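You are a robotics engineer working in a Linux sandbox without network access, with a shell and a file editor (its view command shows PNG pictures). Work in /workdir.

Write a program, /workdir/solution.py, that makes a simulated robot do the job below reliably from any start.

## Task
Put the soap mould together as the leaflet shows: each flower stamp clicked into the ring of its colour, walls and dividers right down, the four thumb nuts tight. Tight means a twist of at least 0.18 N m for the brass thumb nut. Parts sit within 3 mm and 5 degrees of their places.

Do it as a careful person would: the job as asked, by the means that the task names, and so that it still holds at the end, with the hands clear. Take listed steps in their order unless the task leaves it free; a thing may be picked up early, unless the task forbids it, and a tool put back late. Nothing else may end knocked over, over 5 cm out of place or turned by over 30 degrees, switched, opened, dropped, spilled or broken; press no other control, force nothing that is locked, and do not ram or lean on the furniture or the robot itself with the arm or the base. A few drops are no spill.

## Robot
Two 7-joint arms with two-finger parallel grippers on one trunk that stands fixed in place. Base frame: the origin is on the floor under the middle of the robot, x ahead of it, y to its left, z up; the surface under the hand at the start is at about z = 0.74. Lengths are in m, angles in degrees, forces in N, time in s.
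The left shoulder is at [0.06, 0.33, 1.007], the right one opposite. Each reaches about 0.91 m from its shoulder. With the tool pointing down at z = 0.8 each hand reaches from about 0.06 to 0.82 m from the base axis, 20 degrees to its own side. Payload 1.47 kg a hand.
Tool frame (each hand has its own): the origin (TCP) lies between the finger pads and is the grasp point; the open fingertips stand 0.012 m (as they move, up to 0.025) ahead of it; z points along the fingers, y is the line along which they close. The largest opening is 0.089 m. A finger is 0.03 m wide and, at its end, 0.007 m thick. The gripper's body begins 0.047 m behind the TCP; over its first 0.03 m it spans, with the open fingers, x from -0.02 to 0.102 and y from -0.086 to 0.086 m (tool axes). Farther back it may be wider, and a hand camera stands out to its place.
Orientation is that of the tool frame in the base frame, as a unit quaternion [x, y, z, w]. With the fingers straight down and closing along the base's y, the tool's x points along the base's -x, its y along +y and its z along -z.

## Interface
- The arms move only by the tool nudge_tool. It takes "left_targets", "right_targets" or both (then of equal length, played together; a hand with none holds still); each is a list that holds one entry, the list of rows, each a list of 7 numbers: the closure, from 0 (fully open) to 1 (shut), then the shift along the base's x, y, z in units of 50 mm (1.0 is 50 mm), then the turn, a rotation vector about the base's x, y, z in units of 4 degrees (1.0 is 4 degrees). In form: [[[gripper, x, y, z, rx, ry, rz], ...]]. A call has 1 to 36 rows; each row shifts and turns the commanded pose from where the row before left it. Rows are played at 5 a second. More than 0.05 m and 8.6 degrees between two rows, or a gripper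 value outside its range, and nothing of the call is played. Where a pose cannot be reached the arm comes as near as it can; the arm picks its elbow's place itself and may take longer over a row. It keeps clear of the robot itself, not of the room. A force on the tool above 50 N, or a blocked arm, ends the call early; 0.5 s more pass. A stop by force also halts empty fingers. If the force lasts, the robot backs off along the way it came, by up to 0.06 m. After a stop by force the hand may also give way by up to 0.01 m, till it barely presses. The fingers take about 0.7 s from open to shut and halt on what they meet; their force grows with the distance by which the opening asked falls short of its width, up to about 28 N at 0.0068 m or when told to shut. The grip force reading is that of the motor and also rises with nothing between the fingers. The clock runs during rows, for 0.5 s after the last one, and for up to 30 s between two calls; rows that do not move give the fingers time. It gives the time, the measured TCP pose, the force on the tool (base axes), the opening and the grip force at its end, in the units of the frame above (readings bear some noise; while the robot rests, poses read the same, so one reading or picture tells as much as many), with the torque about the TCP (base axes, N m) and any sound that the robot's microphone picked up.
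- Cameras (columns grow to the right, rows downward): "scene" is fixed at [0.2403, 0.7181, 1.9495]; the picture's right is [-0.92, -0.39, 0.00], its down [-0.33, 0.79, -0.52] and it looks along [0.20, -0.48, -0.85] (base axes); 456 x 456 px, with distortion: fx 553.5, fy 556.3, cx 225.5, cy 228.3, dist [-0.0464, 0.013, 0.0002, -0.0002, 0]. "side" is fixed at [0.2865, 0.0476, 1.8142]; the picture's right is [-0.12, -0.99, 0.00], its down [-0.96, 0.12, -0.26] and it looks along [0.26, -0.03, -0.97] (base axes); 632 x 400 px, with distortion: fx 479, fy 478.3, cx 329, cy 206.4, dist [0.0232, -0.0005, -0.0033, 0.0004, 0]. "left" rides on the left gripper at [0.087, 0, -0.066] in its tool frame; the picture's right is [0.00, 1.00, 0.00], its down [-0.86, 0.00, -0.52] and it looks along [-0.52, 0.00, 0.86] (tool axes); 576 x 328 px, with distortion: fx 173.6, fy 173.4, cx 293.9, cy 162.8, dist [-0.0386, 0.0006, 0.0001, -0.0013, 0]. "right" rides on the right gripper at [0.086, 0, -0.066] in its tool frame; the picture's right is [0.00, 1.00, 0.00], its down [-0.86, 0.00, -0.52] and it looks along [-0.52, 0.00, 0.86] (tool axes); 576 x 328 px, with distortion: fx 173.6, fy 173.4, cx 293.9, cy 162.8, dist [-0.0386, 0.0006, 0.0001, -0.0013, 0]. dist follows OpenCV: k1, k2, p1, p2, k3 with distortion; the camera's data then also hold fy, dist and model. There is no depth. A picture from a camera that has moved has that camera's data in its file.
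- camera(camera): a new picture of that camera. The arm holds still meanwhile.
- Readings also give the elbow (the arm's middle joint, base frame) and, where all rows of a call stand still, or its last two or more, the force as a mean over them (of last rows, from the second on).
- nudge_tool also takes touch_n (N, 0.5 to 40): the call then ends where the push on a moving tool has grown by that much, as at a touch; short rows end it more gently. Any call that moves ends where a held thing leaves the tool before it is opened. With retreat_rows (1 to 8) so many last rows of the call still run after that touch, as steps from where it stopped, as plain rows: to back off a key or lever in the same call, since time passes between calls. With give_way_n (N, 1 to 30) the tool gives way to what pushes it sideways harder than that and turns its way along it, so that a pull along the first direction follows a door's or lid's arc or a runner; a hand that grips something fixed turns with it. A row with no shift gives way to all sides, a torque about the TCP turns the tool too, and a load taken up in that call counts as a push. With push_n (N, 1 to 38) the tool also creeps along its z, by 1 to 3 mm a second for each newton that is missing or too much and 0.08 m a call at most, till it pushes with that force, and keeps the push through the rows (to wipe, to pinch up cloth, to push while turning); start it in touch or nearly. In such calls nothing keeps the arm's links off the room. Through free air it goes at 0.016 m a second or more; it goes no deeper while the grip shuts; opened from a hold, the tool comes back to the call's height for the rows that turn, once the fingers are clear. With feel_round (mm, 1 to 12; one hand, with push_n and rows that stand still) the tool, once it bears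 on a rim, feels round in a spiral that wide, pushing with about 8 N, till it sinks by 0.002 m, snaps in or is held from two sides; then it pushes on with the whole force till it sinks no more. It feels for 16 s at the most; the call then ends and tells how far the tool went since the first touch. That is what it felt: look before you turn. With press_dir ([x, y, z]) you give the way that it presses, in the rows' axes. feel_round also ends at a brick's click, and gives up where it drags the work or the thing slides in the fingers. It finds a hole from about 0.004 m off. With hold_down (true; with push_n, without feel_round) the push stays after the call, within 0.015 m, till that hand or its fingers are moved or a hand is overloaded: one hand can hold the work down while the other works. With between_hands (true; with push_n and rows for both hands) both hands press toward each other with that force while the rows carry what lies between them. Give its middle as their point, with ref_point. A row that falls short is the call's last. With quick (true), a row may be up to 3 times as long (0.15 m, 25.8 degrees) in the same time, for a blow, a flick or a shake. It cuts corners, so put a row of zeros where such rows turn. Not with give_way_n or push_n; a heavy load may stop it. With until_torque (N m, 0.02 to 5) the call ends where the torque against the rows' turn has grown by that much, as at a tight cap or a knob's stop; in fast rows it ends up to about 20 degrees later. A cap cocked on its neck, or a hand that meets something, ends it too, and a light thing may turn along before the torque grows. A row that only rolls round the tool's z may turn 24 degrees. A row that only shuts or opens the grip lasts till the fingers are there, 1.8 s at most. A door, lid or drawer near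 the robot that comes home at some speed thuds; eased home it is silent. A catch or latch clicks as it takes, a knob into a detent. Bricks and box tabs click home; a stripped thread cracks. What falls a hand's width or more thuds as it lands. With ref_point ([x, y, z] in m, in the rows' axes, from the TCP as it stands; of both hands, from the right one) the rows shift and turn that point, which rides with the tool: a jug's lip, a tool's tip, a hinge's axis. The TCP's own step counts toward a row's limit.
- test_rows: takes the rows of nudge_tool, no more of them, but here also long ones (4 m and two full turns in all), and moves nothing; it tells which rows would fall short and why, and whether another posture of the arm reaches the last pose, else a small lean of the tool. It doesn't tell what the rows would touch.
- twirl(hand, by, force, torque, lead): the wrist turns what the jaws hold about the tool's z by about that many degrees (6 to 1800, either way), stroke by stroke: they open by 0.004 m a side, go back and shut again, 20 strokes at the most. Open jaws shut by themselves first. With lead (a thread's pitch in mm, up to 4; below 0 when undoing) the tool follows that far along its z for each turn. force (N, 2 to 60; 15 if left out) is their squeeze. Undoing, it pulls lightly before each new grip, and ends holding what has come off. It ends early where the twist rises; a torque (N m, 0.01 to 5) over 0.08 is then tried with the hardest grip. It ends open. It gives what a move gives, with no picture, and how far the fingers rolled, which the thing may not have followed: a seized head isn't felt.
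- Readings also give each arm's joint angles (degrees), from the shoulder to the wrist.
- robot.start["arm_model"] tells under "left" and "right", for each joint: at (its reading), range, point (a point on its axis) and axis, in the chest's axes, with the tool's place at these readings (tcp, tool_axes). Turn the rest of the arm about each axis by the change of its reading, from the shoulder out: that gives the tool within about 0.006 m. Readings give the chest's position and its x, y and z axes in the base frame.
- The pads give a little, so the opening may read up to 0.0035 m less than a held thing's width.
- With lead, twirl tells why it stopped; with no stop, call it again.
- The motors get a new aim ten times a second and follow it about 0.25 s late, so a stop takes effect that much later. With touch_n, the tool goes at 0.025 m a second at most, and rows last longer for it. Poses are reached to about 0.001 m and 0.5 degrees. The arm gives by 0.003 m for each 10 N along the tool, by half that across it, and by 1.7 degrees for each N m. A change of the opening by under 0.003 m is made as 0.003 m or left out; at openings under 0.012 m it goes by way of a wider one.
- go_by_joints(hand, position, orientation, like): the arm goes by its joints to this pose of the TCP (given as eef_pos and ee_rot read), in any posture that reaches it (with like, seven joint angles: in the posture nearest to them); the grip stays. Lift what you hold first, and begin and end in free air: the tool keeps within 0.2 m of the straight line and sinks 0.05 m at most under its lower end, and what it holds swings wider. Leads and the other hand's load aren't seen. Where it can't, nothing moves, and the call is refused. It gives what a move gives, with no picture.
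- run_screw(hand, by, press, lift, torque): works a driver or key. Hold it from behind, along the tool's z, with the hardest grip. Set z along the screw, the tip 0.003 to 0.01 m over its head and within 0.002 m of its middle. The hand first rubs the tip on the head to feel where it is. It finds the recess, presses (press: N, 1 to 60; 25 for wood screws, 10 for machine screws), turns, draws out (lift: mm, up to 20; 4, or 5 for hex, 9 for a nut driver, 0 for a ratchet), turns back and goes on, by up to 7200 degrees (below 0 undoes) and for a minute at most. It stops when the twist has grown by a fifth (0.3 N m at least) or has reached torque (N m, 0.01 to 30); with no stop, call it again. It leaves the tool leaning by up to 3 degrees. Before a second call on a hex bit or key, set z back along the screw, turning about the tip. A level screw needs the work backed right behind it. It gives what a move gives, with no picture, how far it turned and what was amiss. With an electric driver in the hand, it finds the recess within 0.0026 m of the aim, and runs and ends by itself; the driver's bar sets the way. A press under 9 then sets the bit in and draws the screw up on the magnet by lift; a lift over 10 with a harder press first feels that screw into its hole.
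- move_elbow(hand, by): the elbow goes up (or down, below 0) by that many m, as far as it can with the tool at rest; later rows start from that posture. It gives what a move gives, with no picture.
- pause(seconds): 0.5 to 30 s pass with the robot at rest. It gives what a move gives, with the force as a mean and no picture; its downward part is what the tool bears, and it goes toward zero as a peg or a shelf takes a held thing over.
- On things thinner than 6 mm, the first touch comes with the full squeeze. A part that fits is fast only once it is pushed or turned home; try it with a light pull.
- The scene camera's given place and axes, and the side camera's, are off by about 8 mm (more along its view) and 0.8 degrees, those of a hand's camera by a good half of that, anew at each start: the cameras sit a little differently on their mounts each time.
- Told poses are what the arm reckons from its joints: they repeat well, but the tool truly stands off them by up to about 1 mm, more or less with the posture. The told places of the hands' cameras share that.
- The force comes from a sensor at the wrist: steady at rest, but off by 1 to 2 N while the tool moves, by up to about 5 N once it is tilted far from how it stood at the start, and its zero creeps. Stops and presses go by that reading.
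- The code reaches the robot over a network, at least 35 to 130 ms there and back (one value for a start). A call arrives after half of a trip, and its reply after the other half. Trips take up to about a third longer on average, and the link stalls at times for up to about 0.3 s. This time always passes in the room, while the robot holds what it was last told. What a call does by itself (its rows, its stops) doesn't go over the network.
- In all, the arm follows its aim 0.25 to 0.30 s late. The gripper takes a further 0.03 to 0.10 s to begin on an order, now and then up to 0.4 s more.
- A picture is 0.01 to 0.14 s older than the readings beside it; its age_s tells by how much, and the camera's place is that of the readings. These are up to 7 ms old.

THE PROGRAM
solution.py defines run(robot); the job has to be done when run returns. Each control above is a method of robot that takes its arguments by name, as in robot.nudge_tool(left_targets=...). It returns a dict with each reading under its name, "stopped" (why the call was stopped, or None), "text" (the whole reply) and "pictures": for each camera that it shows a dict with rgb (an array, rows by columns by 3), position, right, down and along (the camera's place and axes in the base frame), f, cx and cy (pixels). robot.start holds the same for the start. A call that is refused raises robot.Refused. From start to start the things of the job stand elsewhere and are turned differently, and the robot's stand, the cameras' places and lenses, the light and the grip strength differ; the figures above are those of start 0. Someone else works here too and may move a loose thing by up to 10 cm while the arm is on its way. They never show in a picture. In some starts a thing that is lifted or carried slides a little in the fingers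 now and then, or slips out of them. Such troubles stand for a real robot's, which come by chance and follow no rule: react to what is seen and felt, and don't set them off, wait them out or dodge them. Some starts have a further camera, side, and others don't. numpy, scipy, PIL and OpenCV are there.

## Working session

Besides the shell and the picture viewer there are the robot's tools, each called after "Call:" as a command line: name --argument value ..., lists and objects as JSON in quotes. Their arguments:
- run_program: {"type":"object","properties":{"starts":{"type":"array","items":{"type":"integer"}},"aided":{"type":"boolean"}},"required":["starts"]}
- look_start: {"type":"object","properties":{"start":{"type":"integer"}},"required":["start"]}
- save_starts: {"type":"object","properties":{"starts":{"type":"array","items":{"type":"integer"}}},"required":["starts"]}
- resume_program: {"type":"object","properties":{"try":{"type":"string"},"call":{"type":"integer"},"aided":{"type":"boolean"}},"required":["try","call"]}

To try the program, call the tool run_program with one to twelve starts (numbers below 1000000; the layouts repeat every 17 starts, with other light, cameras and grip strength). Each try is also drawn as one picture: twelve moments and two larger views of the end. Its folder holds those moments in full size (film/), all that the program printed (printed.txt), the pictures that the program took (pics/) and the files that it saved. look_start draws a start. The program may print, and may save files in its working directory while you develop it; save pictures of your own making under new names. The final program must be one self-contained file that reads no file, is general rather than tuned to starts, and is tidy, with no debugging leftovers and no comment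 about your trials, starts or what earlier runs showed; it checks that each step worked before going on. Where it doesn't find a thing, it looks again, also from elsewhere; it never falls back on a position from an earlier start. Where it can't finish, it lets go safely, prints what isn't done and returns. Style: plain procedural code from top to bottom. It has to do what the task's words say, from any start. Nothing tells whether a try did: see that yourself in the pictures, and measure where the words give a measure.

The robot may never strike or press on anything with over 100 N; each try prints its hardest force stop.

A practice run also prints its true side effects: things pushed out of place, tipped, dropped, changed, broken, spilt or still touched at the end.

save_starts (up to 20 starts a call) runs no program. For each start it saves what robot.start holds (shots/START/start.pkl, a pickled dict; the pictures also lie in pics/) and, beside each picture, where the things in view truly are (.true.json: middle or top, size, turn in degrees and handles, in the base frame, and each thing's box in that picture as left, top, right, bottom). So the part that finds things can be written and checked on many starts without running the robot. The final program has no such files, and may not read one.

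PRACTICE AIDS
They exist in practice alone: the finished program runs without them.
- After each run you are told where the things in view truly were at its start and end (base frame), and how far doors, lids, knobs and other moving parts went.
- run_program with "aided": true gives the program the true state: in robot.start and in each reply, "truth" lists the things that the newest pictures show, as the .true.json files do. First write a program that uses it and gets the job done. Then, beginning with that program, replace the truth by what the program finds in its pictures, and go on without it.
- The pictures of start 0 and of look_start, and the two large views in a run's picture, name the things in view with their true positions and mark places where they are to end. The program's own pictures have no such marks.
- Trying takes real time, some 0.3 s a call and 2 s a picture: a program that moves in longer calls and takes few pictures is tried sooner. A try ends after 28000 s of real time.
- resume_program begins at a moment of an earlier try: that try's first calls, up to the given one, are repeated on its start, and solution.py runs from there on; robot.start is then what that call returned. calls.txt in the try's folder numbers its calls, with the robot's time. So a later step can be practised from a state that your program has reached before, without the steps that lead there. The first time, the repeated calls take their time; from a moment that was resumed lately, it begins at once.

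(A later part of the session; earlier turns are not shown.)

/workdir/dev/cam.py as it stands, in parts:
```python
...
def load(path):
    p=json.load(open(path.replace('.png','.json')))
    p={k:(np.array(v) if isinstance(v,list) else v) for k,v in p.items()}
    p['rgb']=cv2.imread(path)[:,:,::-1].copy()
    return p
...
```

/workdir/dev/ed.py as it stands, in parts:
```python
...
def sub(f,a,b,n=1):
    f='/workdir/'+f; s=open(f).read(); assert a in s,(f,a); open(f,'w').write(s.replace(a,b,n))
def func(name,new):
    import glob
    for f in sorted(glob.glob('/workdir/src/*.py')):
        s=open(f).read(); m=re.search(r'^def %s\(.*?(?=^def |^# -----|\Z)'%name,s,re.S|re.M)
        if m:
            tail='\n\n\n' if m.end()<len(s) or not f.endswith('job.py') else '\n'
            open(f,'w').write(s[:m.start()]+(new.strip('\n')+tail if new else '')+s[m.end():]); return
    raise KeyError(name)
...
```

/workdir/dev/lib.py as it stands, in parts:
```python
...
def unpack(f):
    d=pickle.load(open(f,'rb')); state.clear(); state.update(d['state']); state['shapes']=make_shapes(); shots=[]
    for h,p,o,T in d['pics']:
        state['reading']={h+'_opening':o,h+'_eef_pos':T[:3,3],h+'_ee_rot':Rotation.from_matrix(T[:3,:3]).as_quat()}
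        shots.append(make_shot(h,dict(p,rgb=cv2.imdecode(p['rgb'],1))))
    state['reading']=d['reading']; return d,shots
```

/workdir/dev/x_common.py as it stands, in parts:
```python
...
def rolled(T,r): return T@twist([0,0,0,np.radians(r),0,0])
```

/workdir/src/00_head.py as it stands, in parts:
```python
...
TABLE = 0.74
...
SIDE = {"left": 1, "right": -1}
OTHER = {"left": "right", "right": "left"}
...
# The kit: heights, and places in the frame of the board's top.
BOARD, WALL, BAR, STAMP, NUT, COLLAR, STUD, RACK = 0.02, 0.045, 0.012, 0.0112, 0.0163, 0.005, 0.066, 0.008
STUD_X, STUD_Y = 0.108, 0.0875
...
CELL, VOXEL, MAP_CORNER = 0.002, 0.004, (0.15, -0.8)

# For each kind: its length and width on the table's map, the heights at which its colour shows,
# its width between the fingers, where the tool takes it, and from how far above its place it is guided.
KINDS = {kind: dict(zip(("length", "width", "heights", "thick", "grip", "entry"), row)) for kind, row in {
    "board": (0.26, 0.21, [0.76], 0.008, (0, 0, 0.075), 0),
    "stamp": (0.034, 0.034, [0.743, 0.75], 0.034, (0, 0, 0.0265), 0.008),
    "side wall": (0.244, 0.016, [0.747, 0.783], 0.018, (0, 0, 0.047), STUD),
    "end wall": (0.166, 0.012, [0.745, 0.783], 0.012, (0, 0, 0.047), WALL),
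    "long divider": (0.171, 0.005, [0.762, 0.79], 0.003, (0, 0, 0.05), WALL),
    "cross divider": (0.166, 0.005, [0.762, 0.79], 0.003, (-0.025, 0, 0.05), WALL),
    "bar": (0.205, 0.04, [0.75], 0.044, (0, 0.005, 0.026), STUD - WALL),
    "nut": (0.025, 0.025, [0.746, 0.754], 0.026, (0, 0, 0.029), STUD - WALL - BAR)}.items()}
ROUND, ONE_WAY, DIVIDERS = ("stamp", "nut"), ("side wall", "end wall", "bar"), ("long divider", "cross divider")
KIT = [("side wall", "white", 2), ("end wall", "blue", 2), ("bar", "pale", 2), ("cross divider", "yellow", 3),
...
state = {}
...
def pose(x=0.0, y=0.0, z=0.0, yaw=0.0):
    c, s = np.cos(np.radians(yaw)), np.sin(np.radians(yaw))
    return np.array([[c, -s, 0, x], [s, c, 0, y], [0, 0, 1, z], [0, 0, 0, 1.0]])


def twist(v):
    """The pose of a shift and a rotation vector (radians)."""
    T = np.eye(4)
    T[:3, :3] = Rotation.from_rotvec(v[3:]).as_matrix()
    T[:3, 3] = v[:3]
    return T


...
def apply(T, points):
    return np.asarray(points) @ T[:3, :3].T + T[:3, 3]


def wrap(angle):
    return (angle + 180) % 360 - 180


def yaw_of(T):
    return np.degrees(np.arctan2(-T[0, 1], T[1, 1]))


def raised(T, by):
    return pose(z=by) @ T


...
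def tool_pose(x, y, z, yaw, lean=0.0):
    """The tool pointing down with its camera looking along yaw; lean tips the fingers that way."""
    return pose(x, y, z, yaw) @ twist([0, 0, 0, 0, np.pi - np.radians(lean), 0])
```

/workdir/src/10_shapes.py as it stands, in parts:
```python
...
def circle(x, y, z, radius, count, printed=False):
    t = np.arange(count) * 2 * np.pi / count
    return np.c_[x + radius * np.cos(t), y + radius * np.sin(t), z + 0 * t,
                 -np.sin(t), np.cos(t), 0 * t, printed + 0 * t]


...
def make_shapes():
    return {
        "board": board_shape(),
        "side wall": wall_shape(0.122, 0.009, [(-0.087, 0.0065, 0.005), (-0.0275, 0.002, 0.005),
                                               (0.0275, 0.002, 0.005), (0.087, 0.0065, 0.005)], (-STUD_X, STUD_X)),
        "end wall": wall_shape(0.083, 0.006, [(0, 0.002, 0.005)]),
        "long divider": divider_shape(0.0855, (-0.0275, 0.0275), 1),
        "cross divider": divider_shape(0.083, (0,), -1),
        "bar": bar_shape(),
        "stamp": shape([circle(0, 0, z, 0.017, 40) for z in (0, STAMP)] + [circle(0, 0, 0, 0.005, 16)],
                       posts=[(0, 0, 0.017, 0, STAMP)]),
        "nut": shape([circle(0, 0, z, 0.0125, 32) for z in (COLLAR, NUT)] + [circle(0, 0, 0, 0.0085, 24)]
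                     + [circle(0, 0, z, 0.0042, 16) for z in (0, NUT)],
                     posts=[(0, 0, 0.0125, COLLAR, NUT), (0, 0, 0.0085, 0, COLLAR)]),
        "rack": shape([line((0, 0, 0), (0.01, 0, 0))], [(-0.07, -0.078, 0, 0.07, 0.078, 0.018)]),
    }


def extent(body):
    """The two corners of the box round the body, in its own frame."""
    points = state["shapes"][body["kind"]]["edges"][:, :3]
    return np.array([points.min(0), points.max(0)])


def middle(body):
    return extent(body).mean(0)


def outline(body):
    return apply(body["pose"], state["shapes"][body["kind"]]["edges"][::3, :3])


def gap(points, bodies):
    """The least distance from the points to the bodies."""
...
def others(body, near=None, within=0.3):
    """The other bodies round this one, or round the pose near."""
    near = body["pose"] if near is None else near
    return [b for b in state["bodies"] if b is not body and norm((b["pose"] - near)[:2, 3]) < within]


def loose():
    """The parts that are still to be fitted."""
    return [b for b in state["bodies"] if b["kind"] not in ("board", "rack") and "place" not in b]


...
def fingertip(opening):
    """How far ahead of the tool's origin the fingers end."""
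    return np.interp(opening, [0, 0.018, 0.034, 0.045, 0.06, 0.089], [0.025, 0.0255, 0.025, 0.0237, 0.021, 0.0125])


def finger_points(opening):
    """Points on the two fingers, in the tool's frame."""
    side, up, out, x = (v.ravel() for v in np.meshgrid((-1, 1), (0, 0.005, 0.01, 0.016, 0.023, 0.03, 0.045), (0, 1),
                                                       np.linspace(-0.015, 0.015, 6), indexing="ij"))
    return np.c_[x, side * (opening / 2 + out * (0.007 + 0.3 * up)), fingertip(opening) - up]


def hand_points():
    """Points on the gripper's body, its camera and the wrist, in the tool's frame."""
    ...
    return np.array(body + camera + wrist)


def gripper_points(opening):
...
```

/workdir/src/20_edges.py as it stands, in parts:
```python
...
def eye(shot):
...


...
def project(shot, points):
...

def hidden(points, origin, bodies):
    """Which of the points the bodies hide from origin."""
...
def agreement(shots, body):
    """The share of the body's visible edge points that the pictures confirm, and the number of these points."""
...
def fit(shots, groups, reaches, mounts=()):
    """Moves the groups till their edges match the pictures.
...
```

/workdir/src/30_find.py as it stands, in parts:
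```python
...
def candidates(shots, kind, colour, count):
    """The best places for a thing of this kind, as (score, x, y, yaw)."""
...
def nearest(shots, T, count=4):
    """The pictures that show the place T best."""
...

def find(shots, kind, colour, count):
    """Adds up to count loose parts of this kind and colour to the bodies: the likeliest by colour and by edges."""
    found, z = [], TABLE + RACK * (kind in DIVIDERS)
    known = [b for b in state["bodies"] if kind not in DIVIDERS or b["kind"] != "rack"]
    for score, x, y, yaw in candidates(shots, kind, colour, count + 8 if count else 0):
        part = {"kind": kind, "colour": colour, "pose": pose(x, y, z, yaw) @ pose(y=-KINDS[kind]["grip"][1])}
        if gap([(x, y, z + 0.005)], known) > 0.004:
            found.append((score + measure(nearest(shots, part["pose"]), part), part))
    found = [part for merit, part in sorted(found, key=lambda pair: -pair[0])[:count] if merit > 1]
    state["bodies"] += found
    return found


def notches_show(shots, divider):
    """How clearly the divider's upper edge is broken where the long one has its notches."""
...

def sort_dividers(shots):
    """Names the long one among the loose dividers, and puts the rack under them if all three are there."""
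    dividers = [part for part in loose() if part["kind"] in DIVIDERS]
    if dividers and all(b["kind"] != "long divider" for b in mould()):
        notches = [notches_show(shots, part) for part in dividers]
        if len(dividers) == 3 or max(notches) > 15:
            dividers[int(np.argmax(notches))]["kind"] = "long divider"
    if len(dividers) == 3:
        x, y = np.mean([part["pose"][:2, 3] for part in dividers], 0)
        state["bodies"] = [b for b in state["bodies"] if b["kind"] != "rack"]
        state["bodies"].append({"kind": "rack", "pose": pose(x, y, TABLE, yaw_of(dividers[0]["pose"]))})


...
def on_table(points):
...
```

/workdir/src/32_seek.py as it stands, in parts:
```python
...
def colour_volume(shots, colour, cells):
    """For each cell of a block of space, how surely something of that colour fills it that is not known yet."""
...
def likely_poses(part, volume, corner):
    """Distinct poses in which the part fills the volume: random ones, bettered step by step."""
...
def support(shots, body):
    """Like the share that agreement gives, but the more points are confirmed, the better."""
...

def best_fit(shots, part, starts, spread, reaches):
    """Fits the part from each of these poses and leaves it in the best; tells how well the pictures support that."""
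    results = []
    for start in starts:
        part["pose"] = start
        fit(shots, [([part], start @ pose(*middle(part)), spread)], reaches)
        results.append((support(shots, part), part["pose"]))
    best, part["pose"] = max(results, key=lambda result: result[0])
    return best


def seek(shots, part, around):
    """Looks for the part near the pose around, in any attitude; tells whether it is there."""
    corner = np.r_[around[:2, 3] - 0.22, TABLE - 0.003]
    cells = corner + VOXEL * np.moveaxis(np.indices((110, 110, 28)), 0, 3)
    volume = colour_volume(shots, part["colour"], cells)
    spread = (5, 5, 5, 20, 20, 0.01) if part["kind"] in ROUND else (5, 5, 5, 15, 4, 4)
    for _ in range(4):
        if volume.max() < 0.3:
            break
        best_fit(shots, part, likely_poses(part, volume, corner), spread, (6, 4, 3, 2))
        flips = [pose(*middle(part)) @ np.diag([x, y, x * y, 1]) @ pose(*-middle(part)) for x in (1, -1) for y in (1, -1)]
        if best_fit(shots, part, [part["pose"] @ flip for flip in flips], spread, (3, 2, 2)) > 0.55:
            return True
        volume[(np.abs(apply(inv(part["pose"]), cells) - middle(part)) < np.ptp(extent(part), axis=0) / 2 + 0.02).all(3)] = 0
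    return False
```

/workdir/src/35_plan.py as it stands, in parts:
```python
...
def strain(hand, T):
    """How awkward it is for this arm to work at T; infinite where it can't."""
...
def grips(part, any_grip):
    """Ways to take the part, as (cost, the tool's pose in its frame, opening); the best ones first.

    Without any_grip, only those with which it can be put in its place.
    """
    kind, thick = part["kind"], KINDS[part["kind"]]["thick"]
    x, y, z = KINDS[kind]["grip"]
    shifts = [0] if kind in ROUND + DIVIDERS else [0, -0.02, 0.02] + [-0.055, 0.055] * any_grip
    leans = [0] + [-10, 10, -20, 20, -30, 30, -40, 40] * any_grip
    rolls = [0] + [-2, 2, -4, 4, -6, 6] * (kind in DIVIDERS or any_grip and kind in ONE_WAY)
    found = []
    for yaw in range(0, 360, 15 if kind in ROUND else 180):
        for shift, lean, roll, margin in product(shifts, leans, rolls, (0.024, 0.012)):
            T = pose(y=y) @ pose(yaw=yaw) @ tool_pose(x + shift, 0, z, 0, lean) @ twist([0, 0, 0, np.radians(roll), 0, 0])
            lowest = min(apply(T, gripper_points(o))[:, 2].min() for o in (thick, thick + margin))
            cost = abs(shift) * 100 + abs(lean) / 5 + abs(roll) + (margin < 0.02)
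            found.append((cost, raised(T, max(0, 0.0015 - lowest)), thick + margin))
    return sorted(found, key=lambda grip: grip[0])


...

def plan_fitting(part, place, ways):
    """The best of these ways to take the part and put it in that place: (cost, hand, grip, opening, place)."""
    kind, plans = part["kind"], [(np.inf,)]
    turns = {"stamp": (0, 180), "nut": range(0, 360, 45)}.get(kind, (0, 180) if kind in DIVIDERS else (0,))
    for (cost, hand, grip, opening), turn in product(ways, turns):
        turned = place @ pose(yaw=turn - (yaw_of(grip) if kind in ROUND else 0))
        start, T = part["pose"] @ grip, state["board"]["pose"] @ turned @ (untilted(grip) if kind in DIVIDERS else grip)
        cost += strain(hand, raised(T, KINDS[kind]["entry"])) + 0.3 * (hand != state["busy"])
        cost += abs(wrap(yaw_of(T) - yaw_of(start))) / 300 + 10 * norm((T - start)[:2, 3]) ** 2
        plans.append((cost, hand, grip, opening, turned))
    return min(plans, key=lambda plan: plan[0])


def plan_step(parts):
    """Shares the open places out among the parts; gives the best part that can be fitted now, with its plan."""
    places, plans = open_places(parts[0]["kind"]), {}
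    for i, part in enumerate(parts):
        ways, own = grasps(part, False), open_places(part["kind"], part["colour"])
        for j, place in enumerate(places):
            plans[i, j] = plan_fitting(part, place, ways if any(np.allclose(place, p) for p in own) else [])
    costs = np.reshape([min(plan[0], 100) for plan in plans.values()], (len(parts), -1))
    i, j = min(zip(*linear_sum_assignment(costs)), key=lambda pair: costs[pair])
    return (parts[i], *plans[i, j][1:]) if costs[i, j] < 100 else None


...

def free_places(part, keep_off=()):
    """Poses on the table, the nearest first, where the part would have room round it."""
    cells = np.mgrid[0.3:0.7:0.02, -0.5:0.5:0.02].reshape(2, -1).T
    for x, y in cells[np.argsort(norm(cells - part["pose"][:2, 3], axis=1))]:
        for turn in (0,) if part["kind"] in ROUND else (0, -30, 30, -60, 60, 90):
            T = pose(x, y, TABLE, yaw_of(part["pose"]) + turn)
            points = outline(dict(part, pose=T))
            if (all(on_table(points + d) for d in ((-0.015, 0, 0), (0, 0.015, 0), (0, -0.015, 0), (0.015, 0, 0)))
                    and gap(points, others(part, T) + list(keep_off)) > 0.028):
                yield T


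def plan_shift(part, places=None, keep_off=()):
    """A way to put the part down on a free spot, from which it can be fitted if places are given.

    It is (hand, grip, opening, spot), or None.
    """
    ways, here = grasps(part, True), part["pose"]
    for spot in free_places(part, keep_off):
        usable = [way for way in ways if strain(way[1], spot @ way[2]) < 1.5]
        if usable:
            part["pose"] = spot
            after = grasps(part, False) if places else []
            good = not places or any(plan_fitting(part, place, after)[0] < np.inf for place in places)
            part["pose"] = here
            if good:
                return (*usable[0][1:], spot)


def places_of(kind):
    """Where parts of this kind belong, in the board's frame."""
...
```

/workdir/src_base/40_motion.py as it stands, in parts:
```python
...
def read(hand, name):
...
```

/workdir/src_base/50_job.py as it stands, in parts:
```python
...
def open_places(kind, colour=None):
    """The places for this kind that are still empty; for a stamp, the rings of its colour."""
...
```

```bash
cd /workdir/dev && cat > e1.py <<'E'
from ed import *
import re
# ---------------- head
s=open('/workdir/src/00_head.py').read()
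a=s.index('# For each kind:'); b=s.index('ROUND, ONE_WAY')
s=s[:a]+'''# For each kind: its length and width on the table's map, the heights at which its colour shows,
# where the tool takes it (off its middle, above its foot), and from how far above its place it is guided.
KINDS = {kind: dict(zip(("length", "width", "heights", "grip", "entry"), row)) for kind, row in {
    "board": (0.26, 0.21, [0.76], (0, 0.075), 0),
    "stamp": (0.034, 0.034, [0.743, 0.75], (0, 0.0265), 0.008),
    "side wall": (0.244, 0.016, [0.747, 0.783], (0, 0.047), STUD),
    "end wall": (0.166, 0.012, [0.745, 0.783], (0, 0.047), WALL),
    "long divider": (0.171, 0.005, [0.762, 0.79], (0, 0.05), WALL),
    "cross divider": (0.166, 0.005, [0.762, 0.79], (-0.027, 0.05), WALL),
    "bar": (0.205, 0.04, [0.75], (0, 0.026), STUD - WALL),
    "nut": (0.025, 0.025, [0.746, 0.754], (0, 0.029), STUD - WALL - BAR)}.items()}
'''+s[b:]
s=s.replace('0.0112, 0.0163, 0.005,','0.0112, 0.016, 0.006,')
s=s.replace('''def raised(T, by):''','''def rolled(angle):
    return twist([0, 0, 0, np.radians(angle), 0, 0])


def attitude(T):
    """A part's heading, pitch and roll."""
    return Rotation.from_matrix(T[:3, :3]).as_euler("ZYX", degrees=True)


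def about(point, T):
    """The motion T, made about this point."""
    return pose(*point) @ T @ inv(pose(*point))


def raised(T, by):''')
open('/workdir/src/00_head.py','w').write(s)
# ---------------- shapes
sub('src/10_shapes.py','0.0085','0.009',5)
sub('src/10_shapes.py','''[(-0.07, -0.078, 0, 0.07, 0.078, 0.018)]),''','''[(-0.069, -0.075, 0, 0.069, 0.075, RACK)]
                      + [(x - 0.008, y - 0.012, 0, x + 0.008, y + 0.012, 0.017)
                         for x in (-0.055, 0.055) for y in (-0.058, 0, 0.058)]),''')
sub('src/10_shapes.py','''def outline(body):''','''def quarters(part):
    """By how many quarter turns the part is rolled over."""
    return round(attitude(part["pose"])[2] / 90) % 4


def size_of(part, roll):
    """The part's length, width and height when it is rolled over by this angle."""
    return np.abs(rolled(roll)[:3, :3]) @ np.ptp(extent(part), axis=0)


def resting(part, x, y, z, heading, roll):
    """The part's pose when it rests on a top at height z, with its middle over x, y."""
    return pose(x, y, z + size_of(part, roll)[2] / 2, heading) @ rolled(roll) @ pose(*-middle(part))


def outline(body):''')
# ---------------- find
func('measure','''
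def measure(shots, part, reaches=(5, 3, 2)):
    """Fits a loose part as it lies, an upright one either way round; tells how well the pictures agree."""
    upright, results = quarters(part) == 0, []
    spread = (5, 5, 0.3, 0.01, 0.01, 0.01 if upright and part["kind"] in ROUND else 3)
    turns = (0, 180) if upright and part["kind"] in ONE_WAY else (0,)
    for start in [part["pose"] @ about(middle(part), pose(yaw=turn)) for turn in turns]:
        part["pose"] = start
        fit(shots, [([part], pose(*start[:3, 3]), spread)], reaches)
        results.append((*agreement(shots, part), part["pose"]))
    share, count, part["pose"] = max(results, key=lambda result: result[0])
    return share if count >= 20 else 0
''')
func('find','''
def find(shots, kind, colour, count):
    """Adds up to count upright parts of this kind and colour to the bodies: the likeliest by colour and by edges."""
    found, z = [], TABLE + RACK * (kind in DIVIDERS)
    for score, x, y, yaw in candidates(shots, kind, colour, count + 8):
        part = {"kind": kind, "colour": colour}
        part["pose"] = resting(part, x, y, z, yaw, 0)
        if gap([(x, y, z + 0.005)], state["bodies"]) > 0.004:
            found.append((score + measure(nearest(shots, part["pose"]), part), part))
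    state["bodies"] += [part for merit, part in sorted(found, key=lambda pair: -pair[0])[:count] if merit > 1]
''')
func('sort_dividers','''
def sort_dividers(shots):
    """Names the long one among the dividers, and puts the rack under them if all three are there."""
    dividers = [part for part in loose() if part["kind"] in DIVIDERS]
    notches = [notches_show(shots, part) for part in dividers]
    if len(dividers) == 3 or max(notches, default=0) > 15:
        dividers[int(np.argmax(notches))]["kind"] = "long divider"
    if len(dividers) == 3:
        x, y = np.mean([part["pose"][:2, 3] for part in dividers], 0)
        state["bodies"].append({"kind": "rack", "pose": pose(x, y, TABLE, yaw_of(dividers[0]["pose"]))})
''')
# ---------------- seek
func('best_fit','''
def best_fit(shots, part, starts, spread, reaches, favour=0.0):
    """Fits the part from each of these poses and leaves it in the best; tells how well the pictures support that.

    The first of them is kept unless another is better by favour.
    """
    results = []
    for start in starts:
        part["pose"] = start
        fit(shots, [([part], start @ pose(*middle(part)), spread)], reaches)
        results.append((support(shots, part) - favour * bool(results), part["pose"]))
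    best, part["pose"] = max(results, key=lambda result: result[0])
    return best


def wrong_face(shots, stamp):
    """Whether the dark hole in the stamp's underside shows on the other face than its pose says."""
    vote = 0
    for shot in nearest(shots, stamp["pose"], 6):
        origin = apply(inv(stamp["pose"]), eye(shot)[:3, 3])
        rings = [apply(stamp["pose"], circle(0, 0, STAMP * (origin[2] > 0), r, 12)[:, :3]) for r in (0.002, 0.009)]
        inner, outer = (cv2.remap(shot["image"], np.float32([project(shot, ring)]), None, cv2.INTER_LINEAR).mean() + 1
                        for ring in rings)
        if not hidden(rings[0], eye(shot)[:3, 3], others(stamp)).any():
            vote += (origin[2] / norm(origin)) ** 3 * np.clip(0.73 - inner / outer, -0.1, 0.1)
    return vote > 0


def straighten(part, before):
    """Of the poses that look alike, takes the likeliest after the pose before; levels a part that lies nearly level."""
    T = part["pose"]
    if part["kind"] in ONE_WAY and (T[2, 2] if abs(T[2, 2]) > 0.7 else T[:3, 0] @ before[:3, 0]) < 0:
        T = T @ about(middle(part), np.diag([-1, 1, -1, 1]))
    if part["kind"] in ROUND:
        T = T @ pose(yaw=np.degrees(np.arctan2(-T[2, 0], T[2, 1])))
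    heading, pitch, roll = attitude(T)
    level = 90 * round(roll / 90)
    if abs(pitch) < 0.8 and abs(roll - level) < 4:
        x, y, z = apply(T, middle(part)) - (0, 0, size_of(part, level)[2] / 2)
        z = next((top for top in (TABLE, TABLE + RACK, TABLE + BOARD) if -0.0025 < z - top < 0.0012), z)
        T = resting(part, x, y, z, heading, level)
    part["pose"] = T
''')
func('seek','''
def seek(shots, part, around):
    """Looks for the part near the point around, in any attitude; tells whether it is there."""
    before, corner = part["pose"], np.array([around[0] - 0.22, around[1] - 0.22, TABLE - 0.003])
    cells = corner + VOXEL * np.moveaxis(np.indices((110, 110, 28)), 0, 3)
    volume = colour_volume(shots, part["colour"], cells)
    spread = (5, 5, 5, 20, 20, 0.01) if part["kind"] in ROUND else (5, 5, 5, 15, 4, 4)
    flips = [about(middle(part), np.diag([x, y, x * y, 1])) for x in (1, -1) for y in (1, -1)]
    for _ in range(4):
        if volume.max() < 0.3:
            break
        best_fit(shots, part, likely_poses(part, volume, corner), spread, (6, 4, 3, 2))
        merit = best_fit(shots, part, [part["pose"] @ flip for flip in flips], spread, (3, 2, 2))
        if merit > 0.53 and all(norm(centre(part) - centre(b)) > 0.004 for b in others(part) if b["kind"] == part["kind"]):
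            if part["kind"] == "stamp" and wrong_face(shots, part):
                best_fit(shots, part, [part["pose"] @ flips[1]], spread, (2, 2))
            straighten(part, before)
            return True
        volume[(np.abs(apply(inv(part["pose"]), cells) - middle(part)) < size_of(part, 0) / 2 + 0.02).all(3)] = 0
    part["pose"] = before
    return False
''')
sub('src/10_shapes.py','''def quarters(part):''','''def centre(body):
    return apply(body["pose"], middle(body))


def quarters(part):''')
# ---------------- plan
func('grips','''
def grips(part, roll, any_grip):
    """Ways to take the part from above when it is rolled over by this angle, a multiple of a quarter turn.

    A way tells the tool's pose in the part's frame (grip), the part's in the tool's once the fingers have drawn it
    straight (held), the opening before and after, and a cost. Without any_grip, only those that suit its place.
    """
    kind, size, found = part["kind"], size_of(part, roll), []
    x, z = (0, 0) if roll else KINDS[kind]["grip"]
    if kind in ROUND:
        yaws, shifts = range(0, 360, 90 if roll % 180 else 15), [0] + [-0.005, 0.005, -0.01, 0.01] * any_grip
    else:
        yaws = (0, 180)
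        shifts = [0] + [-0.02, 0.02] * (any_grip or kind in ONE_WAY) + [-0.04, 0.04, -0.06, 0.06, -0.075, 0.075] * any_grip
    leans = [0] + [-10, 10, -20, 20, -30, 30, -40, 40] * any_grip
    slants = [0] + [-3, 3, -6, 6] * (kind in DIVIDERS or any_grip and kind in ONE_WAY)
    slants += [-15, 15, -25, 25] * (kind in DIVIDERS and not roll)
    clearance = 0 if size[2] < 0.005 else 0.0015
    foot = inv(resting(part, 0, 0, 0, 0, roll))
    for yaw, margin in product(yaws, (0.024, 0.012, 0.006)[:2 + any_grip]):
        thick = size[0] if yaw % 180 else size[1]
        points = np.vstack([gripper_points(thick), finger_points(thick + margin)])
        for shift, lean, slant in product(shifts, leans, slants):
            straight = pose(yaw=yaw) @ tool_pose(x + shift, 0, z, 0, lean)
            T = straight @ about((0, 0, 0.015), rolled(slant))
            lift = max(0, clearance - apply(T, points)[:, 2].min())
            held = inv(foot @ raised(straight, lift))
            rim = apply(held, (0, 0, extent(part)[1, 2] - 0.0055))
            if kind not in ROUND or abs(rim[0]) < 0.012 and rim[2] < fingertip(thick) - 0.003:
                cost = abs(shift) * 100 + abs(lean) / 5 + abs(slant) ** 0.7 + (0.024 / margin - 1)
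                found.append({"cost": cost, "grip": foot @ raised(T, lift), "held": held,
                              "opening": thick + margin, "thick": thick})
    return found
''')
func('grasps','''
def grasps(part, any_grip, roll=0):
    """Those of the grips with which a hand can take the part where it lies; the best ones first."""
    near, found = others(part), []
    for way in grips(part, roll, any_grip):
        T = part["pose"] @ way["grip"]
        strains = {hand: strain(hand, T) for hand in SIDE if T[2, 2] < -0.65}
        points = apply(T, gripper_points(way["opening"]))
        if min(strains.values(), default=np.inf) < np.inf and points[:, 2].min() > TABLE:
            room = min(gap(np.vstack([points, points + 0.02 * way_in(T)]), near), gap(apply(T, hand_points()), [part]))
            cost = way["cost"] + max(0, 0.01 - room) * 400 + 10 * (1 + T[2, 2] + abs(T[2, 1]))
            found += [dict(way, hand=hand, cost=cost + s + state["random"].uniform(0, 2 * max(0, state["setbacks"] - 1)))
                      for hand, s in strains.items() if s < np.inf and room > 0.001]
    return sorted(found, key=lambda way: way["cost"])


def way_in(T):
    """The steepest direction along which the open fingers can come to T."""
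    return (0, 0, 1) - T[2, 1] * T[:3, 1]


def handovers(part):
    """Ways to take a long part that lies on its side and pass it to the other hand, which then has it by its top."""
    found, roll = [], 90 * np.sign(part["pose"][2, 1])
    seconds = [way for way in grips(part, 0, False)
               if np.allclose(way["held"] @ way["grip"], np.eye(4)) and way["opening"] > way["thick"] + 0.02]
    for first, second in product(grasps(part, True, roll), seconds):
        between = first["held"] @ second["grip"]
        apart = np.abs(apply(between, [(0, 0, 0.025), (0, -0.086, -0.047), (0, 0.086, -0.047)])[:, 0]).min()
        if between[0, 0] > 0.9 and between[1, 3] * SIDE[first["hand"]] > 0 and apart > 0.054:
            found.append(dict(second, first=first, hand=OTHER[first["hand"]], cost=first["cost"] + second["cost"] + 5))
    return sorted(found, key=lambda way: way["cost"])


def settings(part, ways, rolls):
    """The best of these ways, each with a roll at which the hand can stand the part on the table that way."""
    found = []
    for way, roll in product(ways, rolls):
        T = resting(part, 0, 0, 0, 0, roll) @ inv(way["held"])
        fall = max(0, -apply(T, finger_points(way["thick"]))[:, 2].min())
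        if abs(T[2, 1]) < 0.1 and T[2, 2] < -0.3 and apply(T, hand_points())[:, 2].min() + fall > 0.003:
            found.append(dict(way, roll=roll, cost=way["cost"] + 300 * fall + abs(wrap(4 * roll)) / 20))
    found.sort(key=lambda way: way["cost"])
    return sorted((way for hand in SIDE for way in [w for w in found if w["hand"] == hand][:25]), key=lambda way: way["cost"])


def rightings(part):
    """Ways to take the part and stand it upright; a round one that lies upside down, first on its rim."""
    turns = quarters(part)
    if turns and part["kind"] not in ROUND:
        return settings(part, handovers(part), [0])
    return settings(part, grasps(part, True, 90 * turns), [[0], [0, 20], [90], [0, -20]][turns])
''')
func('plan_fitting','''
def plan_fitting(part, place, ways):
    """The best of these ways to take the part and put it in that place: (cost, way, place)."""
    kind, plans = part["kind"], [(np.inf,)]
    turns = range(0, 360, 45) if kind == "nut" else (0,) if kind in ONE_WAY else (0, 180)
    for way, turn in product(ways, turns):
        turned = place @ pose(yaw=turn - (yaw_of(way["grip"]) if kind in ROUND else 0))
        start, T = part["pose"] @ way["grip"], state["board"]["pose"] @ turned @ inv(way["held"])
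        cost = way["cost"] + strain(way["hand"], raised(T, KINDS[kind]["entry"])) + 0.3 * (way["hand"] != state["busy"])
        cost += abs(wrap(yaw_of(T) - yaw_of(start))) / 300 + 10 * norm((T - start)[:2, 3]) ** 2
        plans.append((cost, way, turned))
    return min(plans, key=lambda plan: plan[0])


def can_be_fitted(part):
    ways = grasps(part, False)
    return any(plan_fitting(part, place, ways)[0] < np.inf for place in open_places(part["kind"], part["colour"]))
''')
sub('src/35_plan.py','''        for j, place in enumerate(places):''','''        if part["kind"] in DIVIDERS and not ways:
            ways = handovers(part)
        for j, place in enumerate(places):''')
func('free_places','''
def free_places(part, roll, keep_off=()):
    """Spots on the table, the nearest first, where the part would have room round it: (x, y, z, heading)."""
    cells = np.mgrid[0.3:0.7:0.02, -0.5:0.5:0.02].reshape(2, -1).T
    turns = [0] if part["kind"] in ROUND and not quarters(part) else sorted(range(-150, 181, 30), key=abs)
    margin = 0.07 if part["kind"] in ROUND and quarters(part) else 0.015
    for (x, y), turn in product(cells[np.argsort(norm(cells - centre(part)[:2], axis=1))], turns):
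        spot = (x, y, TABLE, attitude(part["pose"])[0] + turn)
        points = outline(dict(part, pose=resting(part, *spot, roll)))
        if (all(on_table(points + margin * d) for d in np.vstack([np.eye(3)[:2], -np.eye(3)[:2]]))
                and gap(points, others(part, pose(x, y)) + list(keep_off)) > 0.028):
            yield spot
''')
func('plan_shift','''
def plan_shift(part, ways, suits=None, keep_off=()):
    """One of these ways and a free spot to put the part on, where it suits if that test is given: (way, pose) or None."""
    here, tests = part["pose"], 0
    for spot in free_places(part, ways[0]["roll"], keep_off) if ways else ():
        for way in ways:
            goal = resting(part, *spot, way["roll"])
            T = goal @ inv(way["held"])
            if strain(way["hand"], T) < 1.3 and gap(apply(T, hand_points()), others(part, goal, 0.4)) > 0.008:
                part["pose"], tests = goal, tests + 1
                good = suits is None or suits(part)
                part["pose"] = here
                if good:
                    return way, goal
                break
        if tests > 150:
            break
''')
sub('src/35_plan.py','''            x, y, z = KINDS[kind]["grip"]
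            for place in places_of(kind):
                G = T @ place @ tool_pose(0, y, z''','''            x, z = KINDS[kind]["grip"]
            for place in places_of(kind):
                G = T @ place @ tool_pose(0, 0, z''')
E
python3 e1.py; cat > t9.py <<'E'
from lib import *
for f in sorted(glob.glob('/tmp/found_*'))[int(sys.argv[1])::2]:
    ok,p,found=pickle.load(open(f,'rb'))
    if not ok: continue
    r,s,n=f[11:-4].split('_'); d,sh=unpack(f'/workdir/runs/{r}_start{s}/drop{n}.pkl'); state['bodies']=state['bodies']+found; state.update(random=np.random.default_rng(0),setbacks=0)
    for q in found:
        if q is p and q['kind']=='stamp' and wrong_face(sh,q): q['pose']=q['pose']@about(middle(q),np.diag([1,-1,-1,1]))
        straighten(q,d['part']['pose'])
    t=time.process_time(); a=plan_step([p]); what='fit'
    if not a:
        w=rightings(p); a=plan_shift(p,w) if p['kind'] not in DIVIDERS else None; what='right(%d)'%len(w)
    if not a:
        roll=90*quarters(p); w=settings(p,grasps(p,True,roll),[roll]); a=plan_shift(p,w,rightings); what+=' shift(%d)'%len(w)
    way=[x for x in a if isinstance(x,dict) and 'grip' in x][0] if a else None
    print(r,s,n,p['kind'],attitude(p['pose']).round(),centre(p).round(3),what,'NONE' if not a else '%s c%.1f roll %s %s'%(way['hand'],way['cost'],way.get('roll'),'HO'*('first' in way)),'t%.1f'%(time.process_time()-t),flush=True)
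E
export OMP_NUM_THREADS=1; timeout 500 python3 t9.py 0 > /tmp/a.txt 2>&1 & timeout 500 python3 t9.py 1 > /tmp/b.txt 2>&1; wait; sort -k4 /tmp/a.txt /tmp/b.txt
```

```text
024 130 495 bar [-15.  -2. -17.] [ 0.52 -0.1   0.78] fit right c6.8 roll None  t0.0
021 121 300 bar [-180.   -5.    5.] [ 0.55 -0.16  0.76] fit right c1.0 roll None  t0.0
021 130 322 bar [-20.   0.   0.] [ 0.51 -0.11  0.77] fit right c5.5 roll None  t0.0
021 131 323 bar [12.  2. 13.] [ 0.57 -0.17  0.76] right(50) right c7.5 roll 0  t4.4
021 130 345 bar [167.   0.   0.] [ 0.73 -0.35  0.75] fit right c0.4 roll None  t0.0
021 121 322 bar [21.  0.  0.] [ 0.51 -0.4   0.75] fit right c0.0 roll None  t0.0
024 124 483 bar [30.  0.  0.] [0.64 0.08 0.77] fit left c2.6 roll None  t0.0
024 121 110 cross divider [-129.   -1.  -73.] [0.6  0.03 0.77] fit right c15.4 roll None HO t3.3
024 124 89 cross divider [-64.   0.   0.] [ 0.58 -0.12  0.76] fit left c0.9 roll None  t0.0
024 122 87 cross divider [135.   0.   0.] [0.66 0.44 0.76] fit left c0.0 roll None  t0.0
024 122 111 cross divider [136.   0.  90.] [0.75 0.06 0.76] fit right c26.3 roll None HO t1.7
024 121 86 cross divider [156.   0.   0.] [0.68 0.48 0.76] fit left c0.4 roll None  t0.0
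024 124 116 cross divider [93.  0. 74.] [0.71 0.23 0.77] right(25) shift(25) NONE t13.3
021 130 260 end wall [  8.   0. -90.] [ 0.6  -0.24  0.75] right(0) shift(0) NONE t2.9
021 131 280 end wall [ 20.   0. -90.] [ 0.56 -0.25  0.75] right(25) left c13.0 roll 0 HO t4.0
021 121 251 end wall [-177.    0.    0.] [ 0.6  -0.28  0.76] fit right c0.0 roll None  t0.0
021 131 258 end wall [-26.   0. -90.] [ 0.47 -0.18  0.75] right(50) left c11.0 roll 0 HO t3.1
024 124 388 end wall [-38.  -2. -90.] [ 0.55 -0.03  0.75] right(25) left c11.1 roll 0 HO t3.0
021 121 228 end wall [-44.   0. -90.] [ 0.49 -0.13  0.75] right(25) left c12.0 roll 0 HO t3.0
024 130 400 end wall [-7.  0.  0.] [ 0.6  -0.27  0.76] fit right c0.0 roll None  t0.0
024 124 410 end wall [5. 0. 0.] [ 0.7  -0.03  0.76] right(50) right c0.8 roll 0  t2.4
024 122 64 long divider [-103.   10.  -85.] [0.65 0.21 0.76] fit right c12.1 roll None HO t2.9
024 130 63 long divider [118.  -0. -86.] [0.6  0.25 0.76] fit right c13.5 roll None HO t3.0
024 121 64 long divider [96. 10. 85.] [0.55 0.31 0.76] fit right c15.2 roll None HO t2.7
021 121 198 nut [ 79.   0. 180.] [ 0.4  -0.54  0.75] right(0) shift(25) NONE t86.0
024 124 363 nut [-122.    0.    0.] [ 0.51 -0.3   0.75] fit right c0.0 roll None  t0.1
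024 124 307 nut [-31.   0. 180.] [0.51 0.06 0.75] right(0) shift(50) NONE t138.8
024 124 335 nut [-35.   0.   0.] [0.59 0.13 0.77] fit left c1.2 roll None  t0.2
024 130 350 nut [-98.   0.  90.] [ 0.53 -0.02  0.77] right(50) right c11.9 roll 20  t1.6
021 130 204 nut [160.   0.   0.] [ 0.54 -0.07  0.77] right(50) left c3.9 roll 0  t2.8
021 130 174 nut [167.   0.   0.] [ 0.39 -0.14  0.75] fit right c0.5 roll None  t0.1
024 130 294 nut [7. 0. 0.] [0.39 0.02 0.75] fit right c0.0 roll None  t0.2
024 124 434 side wall [-103.    0.   90.] [0.45 0.16 0.75] right(50) left c11.0 roll 0 HO t3.7
024 130 447 side wall [-27.   0.  80.] [0.6  0.41 0.75] right(0) shift(25) left c7.7 roll 90  t6.9
021 121 116 stamp [ -97.    0. -180.] [ 0.55 -0.33  0.75] right(0) shift(25) NONE t86.8
021 123 89 stamp [ 77.   0. 180.] [ 0.41 -0.05  0.75] right(0) shift(50) NONE t68.5
021 123 122 stamp [ 90.   0. 180.] [ 0.37 -0.24  0.75] right(0) shift(25) NONE t67.7
024 124 167 stamp [ 96.   0. 180.] [ 0.54 -0.39  0.75] right(0) shift(25) NONE t93.5
021 131 92 stamp [-103.    0.    0.] [ 0.49 -0.47  0.75] fit right c2.4 roll None  t0.1
024 121 137 stamp [-108.    0.    0.] [0.65 0.02 0.77] fit left c3.6 roll None  t0.1
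024 124 194 stamp [-111.    0. -180.] [0.66 0.04 0.75] right(0) shift(50) NONE t106.8
021 131 65 stamp [-113.    0.    0.] [0.67 0.04 0.77] fit left c2.0 roll None  t0.1
021 131 160 stamp [-127.    0.    0.] [ 0.61 -0.04  0.77] fit right c1.6 roll None  t0.1
021 121 154 stamp [-163.    0.    0.] [ 0.48 -0.21  0.75] fit right c0.0 roll None  t0.1
021 131 115 stamp [-172.    0.    0.] [ 0.56 -0.14  0.77] fit right c1.6 roll None  t0.1
024 121 173 stamp [-172.    0.    0.] [ 0.57 -0.09  0.77] fit right c1.6 roll None  t0.1
021 130 113 stamp [-180.    0.  180.] [ 0.51 -0.18  0.75] right(0) shift(50) NONE t103.3
021 130 65 stamp [-34.   0.   0.] [0.5  0.   0.77] fit left c1.6 roll None  t0.1
021 130 141 stamp [-36.   0.   0.] [ 0.55 -0.04  0.77] fit right c1.5 roll None  t0.1
024 124 251 stamp [-38.   0.   0.] [ 0.6  -0.22  0.75] right(25) right c0.0 roll 0  t0.8
024 130 237 stamp [-38.   0.   0.] [0.56 0.03 0.77] fit left c1.9 roll None  t0.1
021 123 66 stamp [-59.   0.   0.] [0.53 0.11 0.77] fit left c1.6 roll None  t0.1
024 130 187 stamp [-73.   0.   6.] [ 0.51 -0.13  0.77] fit right c2.0 roll None  t0.1
024 130 134 stamp [-87.   0.   0.] [0.48 0.03 0.77] fit right c1.6 roll None  t0.1
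024 124 140 stamp [-89.   0.  13.] [0.71 0.19 0.77] fit left c2.4 roll None  t0.1
021 120 65 stamp [-93.   0.   0.] [0.53 0.03 0.77] fit left c1.6 roll None  t0.1
021 130 89 stamp [100.   0. 180.] [ 0.51 -0.36  0.75] right(0) shift(25) NONE t89.3
021 131 137 stamp [101.   0. 125.] [ 0.57 -0.23  0.76] right(0) shift(16) right c8.4 roll 90  t1.1
024 122 136 stamp [114.   0.   0.] [ 0.69 -0.02  0.77] fit right c2.3 roll None  t0.1
024 124 221 stamp [119.   0.   0.] [ 0.55 -0.1   0.75] fit left c2.1 roll None  t0.1
021 121 88 stamp [128.   0.  35.] [ 0.41 -0.12  0.76] fit left c1.9 roll None  t0.0
021 121 65 stamp [23.  0. 12.] [0.58 0.01 0.77] fit left c2.0 roll None  t0.1
021 131 184 stamp [35.  0.  0.] [ 0.47 -0.41  0.75] right(10) right c2.8 roll 0  t0.7
```

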